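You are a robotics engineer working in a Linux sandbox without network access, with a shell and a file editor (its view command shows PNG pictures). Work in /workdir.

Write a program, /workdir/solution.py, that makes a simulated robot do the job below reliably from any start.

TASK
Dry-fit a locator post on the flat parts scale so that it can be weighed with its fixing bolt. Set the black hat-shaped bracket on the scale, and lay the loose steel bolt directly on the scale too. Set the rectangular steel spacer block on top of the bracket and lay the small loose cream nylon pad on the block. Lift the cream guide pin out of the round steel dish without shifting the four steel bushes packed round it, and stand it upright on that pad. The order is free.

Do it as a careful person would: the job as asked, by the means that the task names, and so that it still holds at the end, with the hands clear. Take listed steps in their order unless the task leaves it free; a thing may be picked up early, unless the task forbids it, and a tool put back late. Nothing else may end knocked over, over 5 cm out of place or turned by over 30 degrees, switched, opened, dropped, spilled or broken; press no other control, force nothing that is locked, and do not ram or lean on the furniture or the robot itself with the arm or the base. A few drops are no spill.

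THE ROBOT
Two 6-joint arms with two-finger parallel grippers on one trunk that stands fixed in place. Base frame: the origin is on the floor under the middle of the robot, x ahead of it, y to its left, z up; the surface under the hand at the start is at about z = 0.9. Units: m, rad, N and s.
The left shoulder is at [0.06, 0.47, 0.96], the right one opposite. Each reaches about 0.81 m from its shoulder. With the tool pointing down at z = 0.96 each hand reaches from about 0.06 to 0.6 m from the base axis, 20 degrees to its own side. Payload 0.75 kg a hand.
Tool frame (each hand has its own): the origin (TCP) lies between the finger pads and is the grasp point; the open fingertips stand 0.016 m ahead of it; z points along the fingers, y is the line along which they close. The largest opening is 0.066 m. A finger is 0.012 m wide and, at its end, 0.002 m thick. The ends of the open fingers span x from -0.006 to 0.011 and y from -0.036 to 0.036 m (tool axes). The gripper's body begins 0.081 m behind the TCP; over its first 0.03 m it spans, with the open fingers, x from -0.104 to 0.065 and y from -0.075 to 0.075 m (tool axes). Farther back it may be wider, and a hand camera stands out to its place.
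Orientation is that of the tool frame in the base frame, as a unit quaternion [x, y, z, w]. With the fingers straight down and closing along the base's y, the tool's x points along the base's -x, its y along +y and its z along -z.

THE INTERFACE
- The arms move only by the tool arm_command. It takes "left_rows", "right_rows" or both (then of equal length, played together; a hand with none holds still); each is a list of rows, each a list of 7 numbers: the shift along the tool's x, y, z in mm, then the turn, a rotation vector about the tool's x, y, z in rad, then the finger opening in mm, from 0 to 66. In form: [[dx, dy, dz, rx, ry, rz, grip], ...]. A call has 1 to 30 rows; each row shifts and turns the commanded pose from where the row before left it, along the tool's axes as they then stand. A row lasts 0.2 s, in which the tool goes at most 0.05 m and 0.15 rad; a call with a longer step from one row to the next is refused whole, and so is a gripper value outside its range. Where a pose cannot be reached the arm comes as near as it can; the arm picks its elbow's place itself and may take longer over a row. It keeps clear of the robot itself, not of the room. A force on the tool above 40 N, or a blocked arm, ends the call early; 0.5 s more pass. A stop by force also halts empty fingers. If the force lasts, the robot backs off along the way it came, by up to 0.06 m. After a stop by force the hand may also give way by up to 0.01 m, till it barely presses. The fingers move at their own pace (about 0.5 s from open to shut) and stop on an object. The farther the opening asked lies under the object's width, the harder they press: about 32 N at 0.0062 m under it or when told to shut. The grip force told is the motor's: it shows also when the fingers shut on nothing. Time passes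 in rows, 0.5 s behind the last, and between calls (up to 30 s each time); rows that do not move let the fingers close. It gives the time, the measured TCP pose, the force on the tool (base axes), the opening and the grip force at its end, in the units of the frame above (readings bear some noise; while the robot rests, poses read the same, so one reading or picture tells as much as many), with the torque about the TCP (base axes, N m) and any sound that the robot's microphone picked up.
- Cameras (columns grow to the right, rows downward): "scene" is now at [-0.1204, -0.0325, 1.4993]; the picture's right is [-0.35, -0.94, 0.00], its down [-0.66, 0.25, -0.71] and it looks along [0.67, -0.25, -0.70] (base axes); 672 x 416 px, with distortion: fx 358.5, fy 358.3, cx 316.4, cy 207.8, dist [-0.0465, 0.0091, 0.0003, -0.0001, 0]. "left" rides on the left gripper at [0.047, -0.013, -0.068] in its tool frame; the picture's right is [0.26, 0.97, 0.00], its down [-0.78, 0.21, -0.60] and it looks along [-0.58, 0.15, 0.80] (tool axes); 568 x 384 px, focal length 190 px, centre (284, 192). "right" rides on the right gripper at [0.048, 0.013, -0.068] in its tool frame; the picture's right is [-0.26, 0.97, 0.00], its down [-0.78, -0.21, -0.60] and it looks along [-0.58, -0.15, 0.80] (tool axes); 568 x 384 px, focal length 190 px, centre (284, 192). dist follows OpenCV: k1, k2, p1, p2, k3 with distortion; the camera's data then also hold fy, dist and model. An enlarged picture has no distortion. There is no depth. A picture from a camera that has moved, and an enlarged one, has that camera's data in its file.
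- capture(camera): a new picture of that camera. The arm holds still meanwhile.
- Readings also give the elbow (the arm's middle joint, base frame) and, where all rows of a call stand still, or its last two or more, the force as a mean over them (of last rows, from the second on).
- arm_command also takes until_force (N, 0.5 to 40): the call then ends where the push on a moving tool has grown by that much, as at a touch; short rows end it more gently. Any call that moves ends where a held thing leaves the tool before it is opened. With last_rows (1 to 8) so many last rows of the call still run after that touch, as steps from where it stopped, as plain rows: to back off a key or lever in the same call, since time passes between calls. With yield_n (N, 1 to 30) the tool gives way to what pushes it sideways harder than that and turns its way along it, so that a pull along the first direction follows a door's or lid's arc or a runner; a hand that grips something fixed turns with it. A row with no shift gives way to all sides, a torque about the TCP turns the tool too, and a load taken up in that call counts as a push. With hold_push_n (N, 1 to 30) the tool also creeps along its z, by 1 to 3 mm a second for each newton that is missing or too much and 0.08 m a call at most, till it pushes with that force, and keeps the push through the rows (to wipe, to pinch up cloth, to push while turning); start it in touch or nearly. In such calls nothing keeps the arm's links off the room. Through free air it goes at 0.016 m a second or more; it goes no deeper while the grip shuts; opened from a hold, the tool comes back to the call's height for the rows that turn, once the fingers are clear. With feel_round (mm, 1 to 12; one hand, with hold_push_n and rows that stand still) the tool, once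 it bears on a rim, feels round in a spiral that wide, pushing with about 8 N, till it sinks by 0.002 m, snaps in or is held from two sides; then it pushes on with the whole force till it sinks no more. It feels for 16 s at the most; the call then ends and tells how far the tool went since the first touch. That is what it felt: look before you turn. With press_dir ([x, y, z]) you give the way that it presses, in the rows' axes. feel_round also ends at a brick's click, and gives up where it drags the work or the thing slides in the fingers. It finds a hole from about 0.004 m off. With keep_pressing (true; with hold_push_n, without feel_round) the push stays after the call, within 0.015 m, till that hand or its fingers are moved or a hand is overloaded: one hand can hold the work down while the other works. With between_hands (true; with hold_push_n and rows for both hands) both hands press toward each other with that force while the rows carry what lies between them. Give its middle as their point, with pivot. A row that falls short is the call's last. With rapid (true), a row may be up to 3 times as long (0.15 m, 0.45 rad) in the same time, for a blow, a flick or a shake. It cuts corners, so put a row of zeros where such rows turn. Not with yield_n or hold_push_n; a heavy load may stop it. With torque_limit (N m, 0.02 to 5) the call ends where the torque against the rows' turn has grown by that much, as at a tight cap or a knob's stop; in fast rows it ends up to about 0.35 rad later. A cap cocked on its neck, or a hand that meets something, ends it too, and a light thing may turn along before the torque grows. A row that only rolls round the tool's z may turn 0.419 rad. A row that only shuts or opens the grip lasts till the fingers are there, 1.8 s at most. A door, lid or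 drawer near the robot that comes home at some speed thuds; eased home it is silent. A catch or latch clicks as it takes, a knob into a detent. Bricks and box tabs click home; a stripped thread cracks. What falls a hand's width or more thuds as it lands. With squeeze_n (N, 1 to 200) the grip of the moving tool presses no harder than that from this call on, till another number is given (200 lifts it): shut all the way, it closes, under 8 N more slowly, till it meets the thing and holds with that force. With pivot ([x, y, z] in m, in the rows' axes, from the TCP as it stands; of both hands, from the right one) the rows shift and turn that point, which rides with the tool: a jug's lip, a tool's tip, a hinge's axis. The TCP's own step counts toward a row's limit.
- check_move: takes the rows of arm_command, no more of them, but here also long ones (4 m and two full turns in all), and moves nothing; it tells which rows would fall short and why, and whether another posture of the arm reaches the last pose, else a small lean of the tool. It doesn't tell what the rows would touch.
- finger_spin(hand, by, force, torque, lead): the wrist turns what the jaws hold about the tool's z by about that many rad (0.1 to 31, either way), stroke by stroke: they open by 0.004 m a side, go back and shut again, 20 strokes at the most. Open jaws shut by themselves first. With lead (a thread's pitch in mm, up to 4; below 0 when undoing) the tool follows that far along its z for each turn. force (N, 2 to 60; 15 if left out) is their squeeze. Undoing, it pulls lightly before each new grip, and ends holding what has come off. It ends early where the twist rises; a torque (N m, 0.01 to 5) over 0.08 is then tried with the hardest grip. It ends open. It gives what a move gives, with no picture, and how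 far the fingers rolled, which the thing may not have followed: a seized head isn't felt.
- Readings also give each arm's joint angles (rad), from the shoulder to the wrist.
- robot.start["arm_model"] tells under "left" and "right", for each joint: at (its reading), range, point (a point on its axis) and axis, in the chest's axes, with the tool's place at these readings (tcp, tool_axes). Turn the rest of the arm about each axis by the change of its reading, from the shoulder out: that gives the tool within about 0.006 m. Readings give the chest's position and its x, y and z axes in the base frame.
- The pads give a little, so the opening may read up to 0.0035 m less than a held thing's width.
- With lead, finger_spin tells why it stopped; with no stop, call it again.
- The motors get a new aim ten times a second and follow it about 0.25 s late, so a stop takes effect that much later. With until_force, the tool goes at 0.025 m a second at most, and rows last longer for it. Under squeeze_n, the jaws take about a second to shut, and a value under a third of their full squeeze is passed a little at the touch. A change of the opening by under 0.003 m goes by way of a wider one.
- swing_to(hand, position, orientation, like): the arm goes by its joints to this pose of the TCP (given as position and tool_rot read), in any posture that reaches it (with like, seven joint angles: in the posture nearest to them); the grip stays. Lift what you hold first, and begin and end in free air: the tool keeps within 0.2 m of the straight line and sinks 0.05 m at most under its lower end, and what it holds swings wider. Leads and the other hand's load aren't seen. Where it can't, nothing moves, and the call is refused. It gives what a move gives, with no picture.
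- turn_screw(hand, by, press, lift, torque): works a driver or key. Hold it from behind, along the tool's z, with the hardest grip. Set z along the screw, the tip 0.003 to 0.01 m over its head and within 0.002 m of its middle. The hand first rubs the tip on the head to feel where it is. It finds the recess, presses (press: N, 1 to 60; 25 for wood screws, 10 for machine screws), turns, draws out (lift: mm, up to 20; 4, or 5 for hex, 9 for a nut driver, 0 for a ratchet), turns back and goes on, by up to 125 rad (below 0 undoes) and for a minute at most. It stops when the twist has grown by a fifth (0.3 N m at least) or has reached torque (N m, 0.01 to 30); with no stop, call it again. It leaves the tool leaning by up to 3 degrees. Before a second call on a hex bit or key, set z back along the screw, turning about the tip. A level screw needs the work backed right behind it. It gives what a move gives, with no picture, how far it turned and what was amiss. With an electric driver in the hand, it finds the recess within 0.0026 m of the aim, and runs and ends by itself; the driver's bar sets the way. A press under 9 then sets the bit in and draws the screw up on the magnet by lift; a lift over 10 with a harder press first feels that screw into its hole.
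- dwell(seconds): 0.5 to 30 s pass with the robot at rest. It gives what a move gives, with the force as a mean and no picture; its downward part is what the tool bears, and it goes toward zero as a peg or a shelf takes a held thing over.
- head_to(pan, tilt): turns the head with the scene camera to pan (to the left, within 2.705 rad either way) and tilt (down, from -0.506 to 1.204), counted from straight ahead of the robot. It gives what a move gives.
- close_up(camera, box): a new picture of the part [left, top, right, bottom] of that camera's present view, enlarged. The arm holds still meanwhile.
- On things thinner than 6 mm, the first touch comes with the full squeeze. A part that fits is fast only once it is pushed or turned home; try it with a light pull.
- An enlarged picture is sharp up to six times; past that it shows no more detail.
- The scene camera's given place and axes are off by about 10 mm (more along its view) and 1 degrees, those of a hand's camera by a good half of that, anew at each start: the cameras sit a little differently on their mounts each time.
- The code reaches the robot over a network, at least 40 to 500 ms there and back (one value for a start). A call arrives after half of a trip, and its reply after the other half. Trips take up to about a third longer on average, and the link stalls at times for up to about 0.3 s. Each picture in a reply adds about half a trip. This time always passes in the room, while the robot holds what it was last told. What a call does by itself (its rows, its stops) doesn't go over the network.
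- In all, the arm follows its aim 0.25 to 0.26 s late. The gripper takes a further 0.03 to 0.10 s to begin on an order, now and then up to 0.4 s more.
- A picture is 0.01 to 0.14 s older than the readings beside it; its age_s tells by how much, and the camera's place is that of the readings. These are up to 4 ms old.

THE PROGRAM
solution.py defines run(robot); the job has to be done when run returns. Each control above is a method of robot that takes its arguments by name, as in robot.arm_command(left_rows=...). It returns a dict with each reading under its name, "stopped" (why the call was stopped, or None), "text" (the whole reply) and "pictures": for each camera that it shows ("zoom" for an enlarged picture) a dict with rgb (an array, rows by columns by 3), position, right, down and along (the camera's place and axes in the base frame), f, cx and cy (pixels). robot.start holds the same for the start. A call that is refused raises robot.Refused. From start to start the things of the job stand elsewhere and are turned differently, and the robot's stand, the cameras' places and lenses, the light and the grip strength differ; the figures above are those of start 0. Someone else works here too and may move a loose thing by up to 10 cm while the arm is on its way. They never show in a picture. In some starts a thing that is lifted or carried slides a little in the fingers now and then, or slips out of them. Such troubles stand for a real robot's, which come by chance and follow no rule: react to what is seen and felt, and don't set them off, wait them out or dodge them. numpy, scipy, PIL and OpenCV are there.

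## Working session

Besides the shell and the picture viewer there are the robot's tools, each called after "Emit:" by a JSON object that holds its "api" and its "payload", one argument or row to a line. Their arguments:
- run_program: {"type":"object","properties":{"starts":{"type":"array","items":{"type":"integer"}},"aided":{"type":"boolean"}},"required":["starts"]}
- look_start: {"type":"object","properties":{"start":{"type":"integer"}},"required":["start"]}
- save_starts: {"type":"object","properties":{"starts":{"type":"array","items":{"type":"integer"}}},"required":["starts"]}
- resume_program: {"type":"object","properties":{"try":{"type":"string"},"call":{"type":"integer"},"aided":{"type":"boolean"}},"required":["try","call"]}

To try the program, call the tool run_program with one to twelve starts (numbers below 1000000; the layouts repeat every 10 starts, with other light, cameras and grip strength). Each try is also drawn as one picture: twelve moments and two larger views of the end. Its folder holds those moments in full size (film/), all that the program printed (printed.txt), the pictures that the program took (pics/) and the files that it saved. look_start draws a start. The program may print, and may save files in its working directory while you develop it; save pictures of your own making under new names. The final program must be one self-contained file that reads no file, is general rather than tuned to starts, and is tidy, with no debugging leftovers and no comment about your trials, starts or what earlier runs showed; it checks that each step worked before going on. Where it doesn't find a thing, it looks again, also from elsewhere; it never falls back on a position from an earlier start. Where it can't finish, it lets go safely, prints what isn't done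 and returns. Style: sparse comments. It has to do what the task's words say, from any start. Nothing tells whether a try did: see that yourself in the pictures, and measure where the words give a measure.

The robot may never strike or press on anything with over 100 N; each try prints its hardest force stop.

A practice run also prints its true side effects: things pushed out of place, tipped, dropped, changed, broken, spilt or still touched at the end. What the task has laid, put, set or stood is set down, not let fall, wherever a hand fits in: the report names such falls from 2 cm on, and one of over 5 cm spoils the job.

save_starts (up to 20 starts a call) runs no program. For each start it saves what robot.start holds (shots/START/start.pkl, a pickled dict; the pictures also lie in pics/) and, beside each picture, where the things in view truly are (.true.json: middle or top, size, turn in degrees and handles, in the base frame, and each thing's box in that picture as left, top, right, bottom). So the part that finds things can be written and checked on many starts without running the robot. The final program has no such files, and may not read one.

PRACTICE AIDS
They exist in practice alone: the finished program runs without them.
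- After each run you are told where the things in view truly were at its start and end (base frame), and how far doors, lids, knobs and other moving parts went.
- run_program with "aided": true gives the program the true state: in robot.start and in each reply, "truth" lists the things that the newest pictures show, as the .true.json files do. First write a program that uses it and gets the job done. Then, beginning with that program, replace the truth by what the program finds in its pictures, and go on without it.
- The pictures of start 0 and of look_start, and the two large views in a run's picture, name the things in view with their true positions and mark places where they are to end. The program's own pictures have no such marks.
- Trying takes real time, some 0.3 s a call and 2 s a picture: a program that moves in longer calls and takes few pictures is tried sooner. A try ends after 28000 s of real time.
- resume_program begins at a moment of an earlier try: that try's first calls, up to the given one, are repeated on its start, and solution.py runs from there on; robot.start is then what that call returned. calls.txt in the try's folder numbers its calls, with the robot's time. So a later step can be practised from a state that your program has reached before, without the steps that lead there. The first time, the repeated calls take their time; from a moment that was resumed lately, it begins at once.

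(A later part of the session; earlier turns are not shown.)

```bash
cd /workdir && cat src/a_geometry.py src/b_vision.py
```

```text
"""Dry-fit a locator post on the parts scale, and lay its bolt beside it.

Edge models of the things are fitted to the pictures. One Kalman filter holds the things' poses and
the errors of the head camera and of both arms; the hands are steered by its estimate.
"""
import collections
import contextlib
import itertools

import cv2
import numpy as np
from scipy.ndimage import minimum_filter1d
from scipy.spatial import ConvexHull, KDTree
from scipy.spatial.transform import Rotation

BENCH = 0.9
WORKSPACE = np.array([(0.28, -0.7), (0.82, 0.5)])
UP = np.array([0.0, 0.0, 1.0])


class Trouble(Exception):
    """A step did not work."""


class Shifted(Trouble):
    """A thing was seen to have moved, so the step must be planned anew."""


# ---------------------------------------------------------------- geometry

def norm(v):
    return np.linalg.norm(v, axis=-1)


def unit(v):
    return v / (norm(v)[..., None] + 1e-12)


def rot(x=0.0, y=0.0, z=0.0):
    return cv2.Rodrigues(np.array([x, y, z], float))[0]


def rotvec(R):
    return Rotation.from_matrix(R).as_rotvec()


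def pose(p=(0, 0, 0), R=None):
    T = np.eye(4)
    T[:3, 3] = p
    if R is not None:
        T[:3, :3] = R
    return T


def inv(T):
    return pose(-T[:3, :3].T @ T[:3, 3], T[:3, :3].T)


def apply(T, points):
    return np.asarray(points, float) @ T[:3, :3].T + T[:3, 3]


def twist(v):
    return pose(v[:3], rot(*v[3:]))


def untwist(T):
    return np.r_[T[:3, 3], rotvec(T[:3, :3])]


def nudged(T, v):
    """T shifted, and turned about its own origin, in its parent's axes."""
    return pose(T[:3, 3] + v[:3], rot(*v[3:]) @ T[:3, :3])


def shifted(T, d):
    return pose(T[:3, 3] + d, T[:3, :3])


def heading(v):
    return np.arctan2(v[1], v[0])


def tool_axes(yaw, pitch):
    """Fingers down, then leant by pitch so that they point towards yaw."""
    return rot(z=yaw) @ rot(y=np.pi - pitch)


def ring(radius, n, centre=(0, 0)):
    a = np.arange(n) * 2 * np.pi / n
    return np.c_[centre[0] + radius * np.cos(a), centre[1] + radius * np.sin(a)]


def rectangle(length, width, radius=0.0, centre=(0, 0)):
    corners = []
    for k, signs in enumerate(((1, 1), (-1, 1), (-1, -1), (1, -1))):
        middle = np.array(signs) * (length / 2 - radius, width / 2 - radius) + centre
        for a in np.linspace(k, k + 1, 6 if radius else 1) * np.pi / 2:
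            corners.append(middle + radius * np.array([np.cos(a), np.sin(a)]))
    return np.array(corners)


def level(outline, z):
    return np.c_[outline, np.full(len(outline), z)]


def lattice(xs, ys, zs, step=1.0):
    """Points that fill a box; its corners alone if no step is given."""
    axes = [np.linspace(a, b, int(np.ceil(abs(b - a) / step)) + 1) for a, b in (xs, ys, zs)]
    return np.array(list(itertools.product(*axes)))


# ---------------------------------------------------------------- shapes

class Shape:
    """Points along a body's edges, the convex solids that hide what is behind it, and its bounds."""

    def __init__(self, size=(0, 0, 0), rounding=0.0, step=0.002):
        self.half = np.array(size, float) / 2
        self.rounding = rounding
        self.step = step
        self.points, self.tangents, self.faces = np.zeros((0, 3)), np.zeros((0, 3)), np.zeros((0, 2, 3))
        self.smooth = np.zeros(0, bool)
        self.solids = []
        self.foot = self.halo = None
        self.round = False

    def edge(self, a, b, face1, face2, smooth=False):
        n = max(1, round(norm(b - a) / self.step))
        self.points = np.r_[self.points, a + np.outer((np.arange(n) + 0.5) / n, b - a)]
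        self.tangents = np.r_[self.tangents, [unit(b - a)] * n]
        self.faces = np.r_[self.faces, [[face1, face2]] * n]
        self.smooth = np.r_[self.smooth, [smooth] * n]

    def solid(self, *corners):
        corners = np.vstack(corners)
        middle = corners.mean(0)
        planes = np.unique(ConvexHull(corners).equations.round(7), axis=0)
        self.solids.append((planes, middle, norm(corners - middle).max()))

    def prism(self, outline, z0, z1, axes=np.eye(3), ends=(0, 1), sides=True, solid=True):
        rims = [level(outline, z) @ axes.T for z in (z0, z1)]
        walls = unit(np.cross(np.roll(rims[0], -1, 0) - rims[0], axes[:, 2]))
        for i in range(len(outline)):
            for end in ends:
                self.edge(rims[end][i - 1], rims[end][i], walls[i - 1], axes[:, 2] * (2 * end - 1))
            if sides:
                self.edge(rims[0][i], rims[1][i], walls[i - 1], walls[i], walls[i - 1] @ walls[i] > 0.8)
        if solid:
            self.solid(*rims)

    def turned(self, profile, n=48):
        rims = [level(ring(radius, n), z) for radius, z in profile]
        for low, high in zip(rims, rims[1:]):
            walls = unit(np.cross(np.roll(low, -1, 0) - low, high - low))
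            for i in range(n):
                self.edge(low[i], high[i], walls[i - 1], walls[i], True)
                for rim, end, face in ((low, rims[0], -UP), (high, rims[-1], UP)):
                    if rim is end:
                        self.edge(rim[i - 1], rim[i], walls[i - 1], face)
        self.solid(*(rim[::3] for rim in rims))

    def marking(self, outline, z):
        corners = level(outline, z)
        for i in range(len(corners)):
            self.edge(corners[i - 1], corners[i], UP, UP)

    def seen_from(self, eye):
        a, b = np.einsum("ij,ikj->ki", unit(eye - self.points), self.faces)
        k = np.flatnonzero(np.where(self.smooth, a * b <= 0, np.maximum(a, b) > 0.05))
        return k[~self.hides(eye, self.points[k], -0.0006)]

    def hides(self, eye, points, margin):
        hidden = np.zeros(len(points), bool)
        rays, lengths = unit(eye - points), norm(eye - points)
        for planes, middle, radius in self.solids:
            along = np.clip(((middle - points) * rays).sum(1), 0, lengths)
            k = np.flatnonzero(norm(points + along[:, None] * rays - middle) < radius + 2 * abs(margin))
            if len(k):
                rate = rays[k] @ planes[:, :3].T + 1e-12
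                cut = (margin - points[k] @ planes[:, :3].T - planes[:, 3]) / rate
                enters = np.where(rate < 0, cut, 0).max(1).clip(0)
                leaves = np.minimum(np.where(rate > 0, cut, 9).min(1), lengths[k])
                hidden[k[enters < leaves]] = True
        return hidden

    def distance(self, points):
        """Signed distance from the bounds: a box with rounded upright edges, a foot, and a halo to be avoided."""
        q = abs(points) - self.half + (self.rounding, self.rounding, 0)
        side = norm(q[:, :2].clip(0)) + q[:, :2].max(1).clip(None, 0) - self.rounding
        gap = np.hypot(side.clip(0), q[:, 2].clip(0)) + np.maximum(side, q[:, 2]).clip(None, 0)
        if self.foot:
            gap = np.minimum(gap, self.foot.distance(points + self.half * UP))
        if self.halo:
            wide = self.halo.distance(points)
            gap = np.minimum(gap, np.maximum(wide, 0.003 + 0.06 * wide))
        return gap

    def cloud(self):
        return lattice(*np.c_[-self.half, self.half], step=0.015)

    def depth(self, R):
        """How far the body reaches below its middle when it is turned by R."""
        flat = self.half - (self.rounding, self.rounding, 0)
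        return abs(R[2]) @ flat + self.rounding * norm(R[2, :2])


def box_shape(size, bevel):
    shape = Shape(size)
    shape.prism(rectangle(size[0] - bevel, size[1] - bevel), 0.0007 - size[2] / 2, size[2] / 2 - 0.0007)
    return shape


def bracket_shape():
    shape = Shape((0.09, 0.044, 0.022))
    side = np.array([(0.0196, 0.0087), (0.0243, -0.011), (0.0452, -0.011),
                     (0.0452, -0.009), (0.0263, -0.009), (0.0216, 0.0107)])
    profile = np.r_[side, side[::-1] * (-1, 1)]
    axes = rot(x=np.pi / 2)
    shape.prism(profile, -0.022, 0.022, axes, solid=False)
    for piece in ((1, 2, 3, 4), (0, 1, 4, 5), (0, 5, 6, 11), (6, 7, 10, 11), (7, 8, 9, 10)):
        shape.solid(*(level(profile[list(piece)], z) @ axes.T for z in (-0.022, 0.022)))
    for x in (-0.036, 0.036):
        shape.marking(ring(0.0064, 6, (x, 0)), -0.0047)
        shape.marking(ring(0.0027, 6, (x, 0)), -0.0047)
    return shape


def bolt_shape():
    """A hex bolt as it lies: the head towards -x, the tip sunk to the ground."""
    shape = Shape((0.057, 0.0194, 0.017))
    axes = rot(y=np.pi / 2 + 0.066) @ rot(z=np.pi / 2)
    shape.prism(ring(0.0097, 6, (0, -0.0013)), -0.028, -0.022, axes)
    shape.prism(ring(0.0048, 24, (0, -0.0013)), -0.022, 0.028, axes, ends=(1,))
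    return shape


def pin_shape():
    shape = Shape((0.036, 0.036, 0.11), 0.018)
    shape.turned(PIN_PROFILE)
    shape.marking(ring(0.005, 12), 0.055)
    shape.round = True
    return shape


def post_shape():
    """One of the bench's fixed posts."""
    shape = Shape((0.039, 0.039, 0.16), 0.0195, step=0.003)
    shape.turned(np.add(PIN_PROFILE, (0, 0.025)), 36)
    shape.prism(ring(0.018, 32), -0.068, -0.03, ends=())
    shape.prism(rectangle(0.03, 0.07), -0.08, -0.068)
    shape.marking(ring(0.005, 12), 0.08)
    shape.foot = Shape((0.03, 0.07, 0.032))
    return shape


def scale_shape():
    shape = Shape((0.22, 0.17, 0.018), 0.019, step=0.003)
    shape.prism(rectangle(0.218, 0.168, 0.019), -0.005, 0.0085, ends=(1,), sides=False)
    shape.marking(rectangle(0.024, 0.06, centre=(0.0872, 0)), 0.0085)
    shape.marking(ring(0.0096, 16, TARE), 0.0105)
    return shape


def dish_shape():
    shape = Shape((0.15, 0.15, 0.044), 0.075, step=0.003)
    shape.marking(ring(0.0747, 96), 0.0192)
    for centre in ring(0.038, 4):
        shape.prism(ring(0.016, 12, centre), -0.008, 0.022, ends=(1,), sides=False)
        shape.marking(ring(0.005, 12, centre), 0.022)
    return shape


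def jug_shape():
    """The clear jug; its handle may point any way."""
    shape = Shape((0.13, 0.13, 0.145), 0.065)
    shape.halo = Shape((0.226, 0.226, 0.145), 0.113)
    return shape


def finger_shape(side):
    shape = Shape(step=0.001)
    tip = np.array([(0.0049, 0), (0.0049, 0.0017), (-0.0049, 0.0017), (-0.0049, 0)])
    root = np.array([(0.0211, 0.0053), (0.0172, 0.028), (-0.0172, 0.028), (-0.0263, 0.0059)])
    tip, root = level(tip * (1, side), 0.016), level(root * (1, side), -0.044)
    walls = unit(np.cross(np.roll(root, -1, 0) - root, root - tip))
    walls *= np.sign((walls * (root - root.mean(0))).sum(1))[:, None]
    for i, share in enumerate((0.95, 0.65, 0.95, 0.95)):
        shape.edge(tip[i], tip[i] + (root[i] - tip[i]) * share, walls[i - 1], walls[i], True)
        shape.edge(tip[i], tip[(i + 1) % 4], walls[i], UP, True)
    return shape


def finger_points(side, sections):
    return np.array([(x, side * y, z) for z, back, front, inner, outer in sections
                     for x in (-back, (front - back) / 2, front) for y in (inner, outer)])


def finger_screen(side):
    shape = Shape()
    shape.solid(finger_points(side, WEDGE))
    shape.solid(finger_points(side, KNUCKLE))
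    return shape


def boxes_screen(boxes):
    shape = Shape()
    for box in boxes:
        shape.solid(lattice(*box))
    return shape


TARE = (0.0857, 0.0548)
PAN_MIDDLE, PAN_HALF = np.array([-0.018, 0.0]), np.array([0.07, 0.073])
PIN_PROFILE = ((0.018, -0.055), (0.018, 0.037), (0.0171, 0.0445), (0.0148, 0.0505), (0.011, 0.055))
PIN_SEAT = 0.014
WIDEST, SPARE = 0.066, 0.011

# Finger sections: z, reach to -x and to +x, inner and outer y.
WEDGE = np.linspace((0.016, 0.005, 0.005, 0.0, 0.0017), (-0.044, 0.026, 0.0225, 0.005, 0.0285), 9)
KNUCKLE = np.array([(-0.030, 0.021, 0.018, 0.004, 0.023), (-0.042, 0.026, 0.027, 0.005, 0.032),
                    (-0.052, 0.030, 0.028, 0.005, 0.033), (-0.068, 0.030, 0.024, 0.006, 0.033),
                    (-0.085, 0.030, 0.020, 0.006, 0.033)])
# The rail, the camera, the mount opposite it and the wrist, in the tool's axes.
PALM = [((-0.03, 0.03), (-0.076, 0.076), (-0.112, -0.074)), ((0.036, 0.065), (-0.025, 0.025), (-0.09, -0.072)),
        ((-0.106, -0.03), (-0.025, 0.025), (-0.158, -0.092)), ((-0.032, 0.032), (-0.04, 0.04), (-0.225, -0.112))]
FOREARM = [((-0.3, 0.02), (-0.035, 0.035), (-0.04, 0.04))]

SIDES = (-1, 1)
FINGER_EDGES = [finger_shape(side) for side in SIDES]
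FINGER_SCREENS = [finger_screen(side) for side in SIDES]
FINGER_CLOUDS = [finger_points(side, np.r_[WEDGE, KNUCKLE]) for side in SIDES]
PALM_SCREEN, FOREARM_SCREEN = boxes_screen(PALM), boxes_screen(FOREARM)
PALM_CLOUD = np.vstack([lattice(*box, step=0.03) for box in PALM])
FOREARM_CLOUD = lattice(*FOREARM[0], step=0.04)


# ---------------------------------------------------------------- pictures

class View:
    """A picture with its lens, and the edges in it."""

    BINS = 12

    def __init__(self, picture, arm=None):
        self.arm = arm
        self.rgb = picture["rgb"]
        self.height, self.width = self.rgb.shape[:2]
        u, _, v = np.linalg.svd(np.array([picture["right"], picture["down"], picture["along"]]).T)
        self.told = pose(picture["position"], u @ v)
        self.focal = np.array([picture["f"], picture.get("fy", picture["f"])])
        self.centre = np.array([picture["cx"], picture["cy"]]) - 0.5
        self.dist = picture.get("dist")
        self.image = cv2.GaussianBlur(self.rgb.astype(np.float32), (0, 0), 0.7) + 20
        self.oriented = None
        self.fields, self.plans = {}, {}

    def pixels(self, points):
        q = points[..., :2] / np.maximum(points[..., 2:], 1e-3)
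        if self.dist is not None:
            r2 = (q * q).sum(-1, keepdims=True).clip(0, 3)
            q = q * (1 + self.dist[0] * r2 + self.dist[1] * r2 * r2)
        return q * self.focal + self.centre

    def shows(self, points):
        u = self.pixels(points)
        return (points[..., 2] > 0.01) & (u > 3).all(-1) & (u < (self.width - 4, self.height - 4)).all(-1)

    def off_centre(self, point):
        return norm(self.pixels(point) / (self.width, self.height) - 0.5)

    def ground(self, camera, u, z):
        """Where the rays through the pixels u meet the level z; far off where they don't."""
        rays = level((np.atleast_2d(u) - self.centre) / self.focal, 1.0) @ camera[:3, :3].T
        return camera[:3, 3] + rays * ((camera[2, 3] - z) / np.maximum(-rays[:, 2:], 1e-3))

    def from_above(self, camera, z, size):
        """The bench as seen from the same place looking straight down, and the part that truly shows."""
        if (z, size) not in self.plans:
            corners = self.ground(camera, lattice((0, self.width), (0, self.height), (0, 0), 1e4)[:, :2], z)[:, :2]
            low = np.maximum(corners.min(0), WORKSPACE[0] - 0.15)
            high = np.minimum(corners.max(0), WORKSPACE[1] + 0.15)
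            if (high - low < 0.1).any():
                return None, None
            x, y = np.mgrid[high[0]:low[0]:-size, high[1]:low[1]:-size]
            points = apply(inv(camera), np.dstack([x, y, np.full_like(x, z)]))
            rgb = cv2.remap(self.rgb, self.pixels(points).astype(np.float32), None, cv2.INTER_LINEAR,
                            borderMode=cv2.BORDER_REPLICATE)
            cy, cx = (high - camera[:2, 3]) / size + 0.5
            plan = View(dict(rgb=rgb, position=camera[:3, 3], right=(0, -1, 0), down=(-1, 0, 0), along=(0, 0, -1),
                             f=(camera[2, 3] - z) / size, cx=cx, cy=cy))
            self.plans = {(z, size): (plan, self.shows(points))}
        return self.plans[z, size]

    def field(self, slack):
        """For each direction, how much more of an edge lies within slack pixels than round about."""
        if self.oriented is None:
            gx, gy = (cv2.Sobel(np.log(self.image), cv2.CV_32F, *d, scale=0.25) for d in ((1, 0), (0, 1)))
            xx, yy, xy = (gx * gx).mean(2), (gy * gy).mean(2), (gx * gy).mean(2)
            strength = (np.sqrt(xx + yy) - 0.02).clip(0)
            strength /= strength + 0.06
            angle = np.arctan2(2 * xy, xx - yy)
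            along = [0.5 + 0.5 * np.cos(angle - b * 2 * np.pi / self.BINS) for b in range(self.BINS)]
            self.oriented = [strength * cv2.pow(share, 8) for share in along]
        if slack not in self.fields:
            disk = cv2.getStructuringElement(cv2.MORPH_ELLIPSE, (2 * slack + 1,) * 2)
            maps = [cv2.GaussianBlur(cv2.dilate(m, disk), (0, 0), 0.6 * slack) for m in self.oriented]
            maps = np.array([m - 0.7 * cv2.blur(m, (8 * slack + 17,) * 2) for m in maps])
            maps[:, [0, -1]] = maps[:, :, [0, -1]] = 0
            self.fields[slack] = maps
        return self.fields[slack]

    def bins(self, normals):
        return np.round(np.arctan2(normals[:, 1], normals[:, 0]) * self.BINS / np.pi).astype(int) % self.BINS

    def response(self, slack, u, normals):
        columns = (u[..., 0] + 0.5).clip(0, self.width - 1).astype(int)
        rows = (u[..., 1] + 0.5).clip(0, self.height - 1).astype(int)
        return self.field(slack).take((self.bins(normals) * self.height + rows) * self.width + columns)

    def edges(self, u, normals, reach):
        """The offset to the best edge along each normal, and a weight that is zero where there is none."""
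        steps = np.arange(-np.ceil(reach) - 2, np.ceil(reach) + 3)
        profile = 0
        for aside in (-1.5, 0, 1.5):
            line = (u + aside * normals[:, ::-1] * (1, -1))[:, None] + steps[:, None] * normals[:, None]
            profile += cv2.remap(self.image, line.astype(np.float32), None, cv2.INTER_LINEAR,
                                 borderMode=cv2.BORDER_REPLICATE) / 3
        slope = np.sqrt(((profile[:, 2:] - profile[:, :-2]) ** 2).mean(2))
        a, b, c, steps = slope[:, :-2], slope[:, 1:-1], slope[:, 2:], steps[2:-2]
        contrast = b / profile[:, 2:-2].mean(2)
        contrast[(b < a) | (b <= c) | (contrast < 0.03)] = 0
        best = np.arange(len(u)), (contrast / (contrast + 0.12) * np.exp(-1.4 * (steps / reach) ** 2)).argmax(1)
        a, b, c, contrast = a[best], b[best], c[best], contrast[best]
        fraction = np.clip(0.5 * (a - c) / np.minimum(a - 2 * b + c, -1e-6), -0.5, 0.5)
        return steps[best[1]] + fraction, contrast / (contrast + 0.06)


class Outline:
    """The edge points of one body that a view shows, and how they move with the body's own twist."""

    def __init__(self, view, shape, seen, screens=()):
        self.seen = seen
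        k = shape.seen_from(inv(seen)[:3, 3])
        k = k[view.shows(apply(seen, shape.points[k]))]
        for screen, S, margin in screens:
            k = k[~screen.hides(inv(S)[:3, 3], apply(inv(S) @ seen, shape.points[k]), margin)]
        self.points = shape.points[k]
        at = apply(seen, self.points)
        self.pixels = view.pixels(at)
        along = view.pixels(at + 1e-5 * shape.tangents[k] @ seen[:3, :3].T) - self.pixels
        self.lengths = np.minimum(norm(along) / 1e-5 * shape.step, 8)
        self.normals = unit(along)[:, ::-1] * (1, -1)
        self.zoom = view.focal[0] / at[:, 2]
        across = self.normals * self.zoom[:, None]
        pull = np.c_[across, -(across * at[:, :2]).sum(1) / at[:, 2]] @ seen[:3, :3]
        self.slopes = np.c_[pull, np.cross(self.points, pull) * (1, 1, not shape.round)]
        self.length = self.lengths.sum()

    def sample(self, most):
        """Indices spread evenly over the outline's length."""
        marks = np.linspace(0, self.length, int(np.clip(self.length / 6, 6, most)) + 2)[1:-1]
        return np.searchsorted(np.cumsum(self.lengths), marks)


class Fit:
    """Fits bodies to a view's edges. layout(dx) gives their poses in the camera's frame, screens are what
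    else may hide them, and root is a square root of the covariance that dx has beforehand."""

    SHORTEST = 25

    def __init__(self, view, shapes, layout, root, screens=()):
        self.view, self.shapes, self.layout, self.root, self.screens = view, shapes, layout, root, list(screens)
        self.z = np.zeros(root.shape[1])
        self.information = np.eye(len(self.z))
        self.linearise()
        self.seek()
        for reach in (5, 4, 3, 2, 2):
            self.refine(reach)
        self.shift = root @ self.z
        self.outlines = self.project()
        self.agreement = np.array([self.agrees(outline) for outline in self.outlines])

    def linearise(self):
        dx = self.root @ self.z
        back = np.linalg.inv(self.layout(dx))
        change = np.array([back @ self.layout(dx + step) for step in 1e-6 * np.eye(len(dx))]) / 1e-6
        self.rates = change[:, :, (0, 1, 2, 2, 0, 1), (3, 3, 3, 1, 2, 0)].transpose(1, 2, 0) @ self.root

    def project(self):
        bodies = [(shape, T, 0.0005) for shape, T in zip(self.shapes, self.layout(self.root @ self.z))]
        return [Outline(self.view, shape, T, bodies[:i] + bodies[i + 1:] + self.screens)
                for i, (shape, T, _) in enumerate(bodies)]

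    def usable(self):
        return [(o, rate) for o, rate in zip(self.project(), self.rates) if o.length > self.SHORTEST]

    def seek(self, count=2000, keep=40):
        """A random search along the directions that move the outlines by more than a few pixels."""
        moves = [o.slopes @ rate / np.sqrt(len(o.points)) for o, rate in self.usable()]
        if not moves:
            return
        _, spread, directions = np.linalg.svd(np.vstack(moves), full_matrices=False)
        if spread[0] < 3.5:
            return
        directions = directions[spread > 0.8][:10]
        random = np.random.default_rng(0)
        trials = 1.3 * random.normal(size=(count, len(directions)))
        trials[0] = 0
        for slack in [s for s in (12, 8, 4) for _ in range(2) if s < 1.5 * spread[0]] + [2, 2, 2]:
            scores, used = 0.0, 0
            for outline, rate in self.usable():
                k = outline.sample(70)
                moved = (trials @ directions - self.z) @ rate.T
                points = outline.points[k] + moved[:, None, :3] + np.cross(moved[:, None, 3:], outline.points[k])
                u = self.view.pixels(apply(outline.seen, points))
                scores, used = scores + self.view.response(slack, u, outline.normals[k]).sum(1), used + len(k)
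            best = trials[np.argsort(0.004 * (trials ** 2).sum(1) - scores / max(used, 1))[:keep]]
            self.z = best[0] @ directions
            a, b, c = best[random.integers(0, keep, (3, count))]
            trials = a + 0.5 * (b - c) + 0.025 * slack * random.normal(size=a.shape) * random.random((count, 1))
            trials[:keep] = best
        self.linearise()

    def refine(self, reach):
        parts = []
        for outline, rate in self.usable():
            offsets, weights = self.view.edges(outline.pixels, outline.normals, reach + 0.0005 * outline.zoom.mean())
            # Neighbouring points err alike, so a whole outline counts as a few dozen at the most.
            weights *= outline.lengths / max(12, outline.length / 40)
            parts.append((outline.slopes @ rate, offsets, weights, np.hypot(0.6, 0.0004 * outline.zoom)))
        if not parts:
            return
        slopes, offsets, weights, noise = map(np.concatenate, zip(*parts))
        step = np.zeros(len(self.z))
        for share in (1.0, 0.6, 0.4, 0.3):
            width = np.maximum(share * reach, 1.5 * noise)
            w = weights / (1 + ((offsets - slopes @ step) / width) ** 2) ** 2 * (1.5 / width) ** 2
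            self.information = np.eye(len(step)) + slopes.T @ (slopes * w[:, None])
            step = np.linalg.solve(self.information, slopes.T @ (w * offsets) - self.z)
        self.z = self.z + step

    def agrees(self, outline):
        """The share of an outline that lies on edges of its own direction; nan if too little shows."""
        if outline.length <= self.SHORTEST:
            return np.nan
        slack = 1 + 0.0006 * outline.zoom
        aside = outline.normals[:, ::-1] * (2, -2)
        (a, wa), (b, wb) = (self.view.edges(outline.pixels + s * aside, outline.normals, slack.mean() + 1)
                            for s in SIDES)
        found = (abs(a + b) < 2 * slack) & (abs(a - b) < 1.2) & (wa > 0) & (wb > 0)
        return found @ outline.lengths / outline.length

    def covariance(self):
        return self.root @ np.linalg.solve(self.information, self.root.T)


def sweep(view, camera, shape, turns, floor, wanted):
    """Slide the shape over the level floor in each of its turns; gives the best (score, pose) pairs."""
    tall = shape.depth(turns[0])
    size = np.clip(norm(shape.half[:2]) / 40, 0.00125, 0.0025)
    plan, shown = view.from_above(camera, floor + tall, size)
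    if plan is None:
        return []
    rows, columns = np.mgrid[:plan.height:2, :plan.width:2]
    spots = plan.ground(plan.told, np.c_[columns.ravel(), rows.ravel()], floor + tall)
    allowed = wanted(spots).reshape(rows.shape) & shown[::2, ::2]
    spots = spots.reshape(*rows.shape, 3)
    cell = int(np.clip(0.0028 * plan.focal[0] / tall, 6, 80))
    margin = 2 * cell
    field = np.pad(plan.field(2), ((0, 0), (margin, margin), (margin, margin)))
    windows = np.lib.stride_tricks.sliding_window_view(field, (margin, margin), (1, 2))[..., ::2, ::2]
    scores, best = np.zeros(rows.shape, np.float32), np.zeros(rows.shape, int)
    for i, j in itertools.product(range(0, len(rows), cell), range(0, len(rows[0]), cell)):
        part = np.s_[i:i + cell, j:j + cell]
        if not allowed[part].any():
            continue
        down, right = np.argwhere(allowed[part]).mean(0).astype(int)
        for n, R in enumerate(turns):
            outline = Outline(plan, shape, inv(plan.told) @ pose(spots[part][down, right], R))
            if outline.length > 2 * Fit.SHORTEST:
                k = outline.sample(60)
                u, v = (outline.pixels[k].round().astype(int) + margin - (2 * right, 2 * down)).T
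                score = windows[plan.bins(outline.normals[k]), v, u].mean(0)[:len(rows) - i, :len(rows[0]) - j]
                best[part][score > scores[part]] = n
                scores[part] = np.maximum(scores[part], score * allowed[part])
    peaks = np.argwhere((scores == cv2.dilate(scores, np.ones((13, 13)))) & (scores > 0.15))
    hits = [(scores[i, j], pose(spots[i, j], turns[best[i, j]])) for i, j in peaks]
    return sorted(hits, key=lambda hit: -hit[0])[:8]


def tinted_spot(view, camera, shape, wanted):
    """Where on the bench a clear, greenish body stands out most: (score, pose)."""
    tint = np.log(cv2.GaussianBlur(view.image, (0, 0), 3)) @ (-0.7, 1.0, -0.3)
    spots = lattice(*WORKSPACE.T, (BENCH + shape.half[2],) * 2, 0.007)
    spots = spots[wanted(spots) & view.shows(apply(inv(camera), spots))]
    hull = np.r_[level(ring(0.048, 16), -shape.half[2]), level(ring(0.06, 16), shape.half[2])]
    best = (-1, None)
    for spot in spots:
        u = view.pixels(apply(inv(camera), hull + spot))
        u = cv2.convexHull(u.astype(np.float32))[:, 0]
        u = np.vstack([u + share * (np.roll(u, 1, 0) - u) for share in (0, 0.3, 0.6)])
        u = (u + np.multiply.outer(SIDES, 6 * unit(u - u.mean(0)))).astype(int)
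        inside, outside = tint[u[..., 1].clip(0, view.height - 1), u[..., 0].clip(0, view.width - 1)]
        score = (inside - outside).clip(-0.015, 0.015).mean()
        if score > best[0]:
            best = (score, pose(spot))
    return best
```

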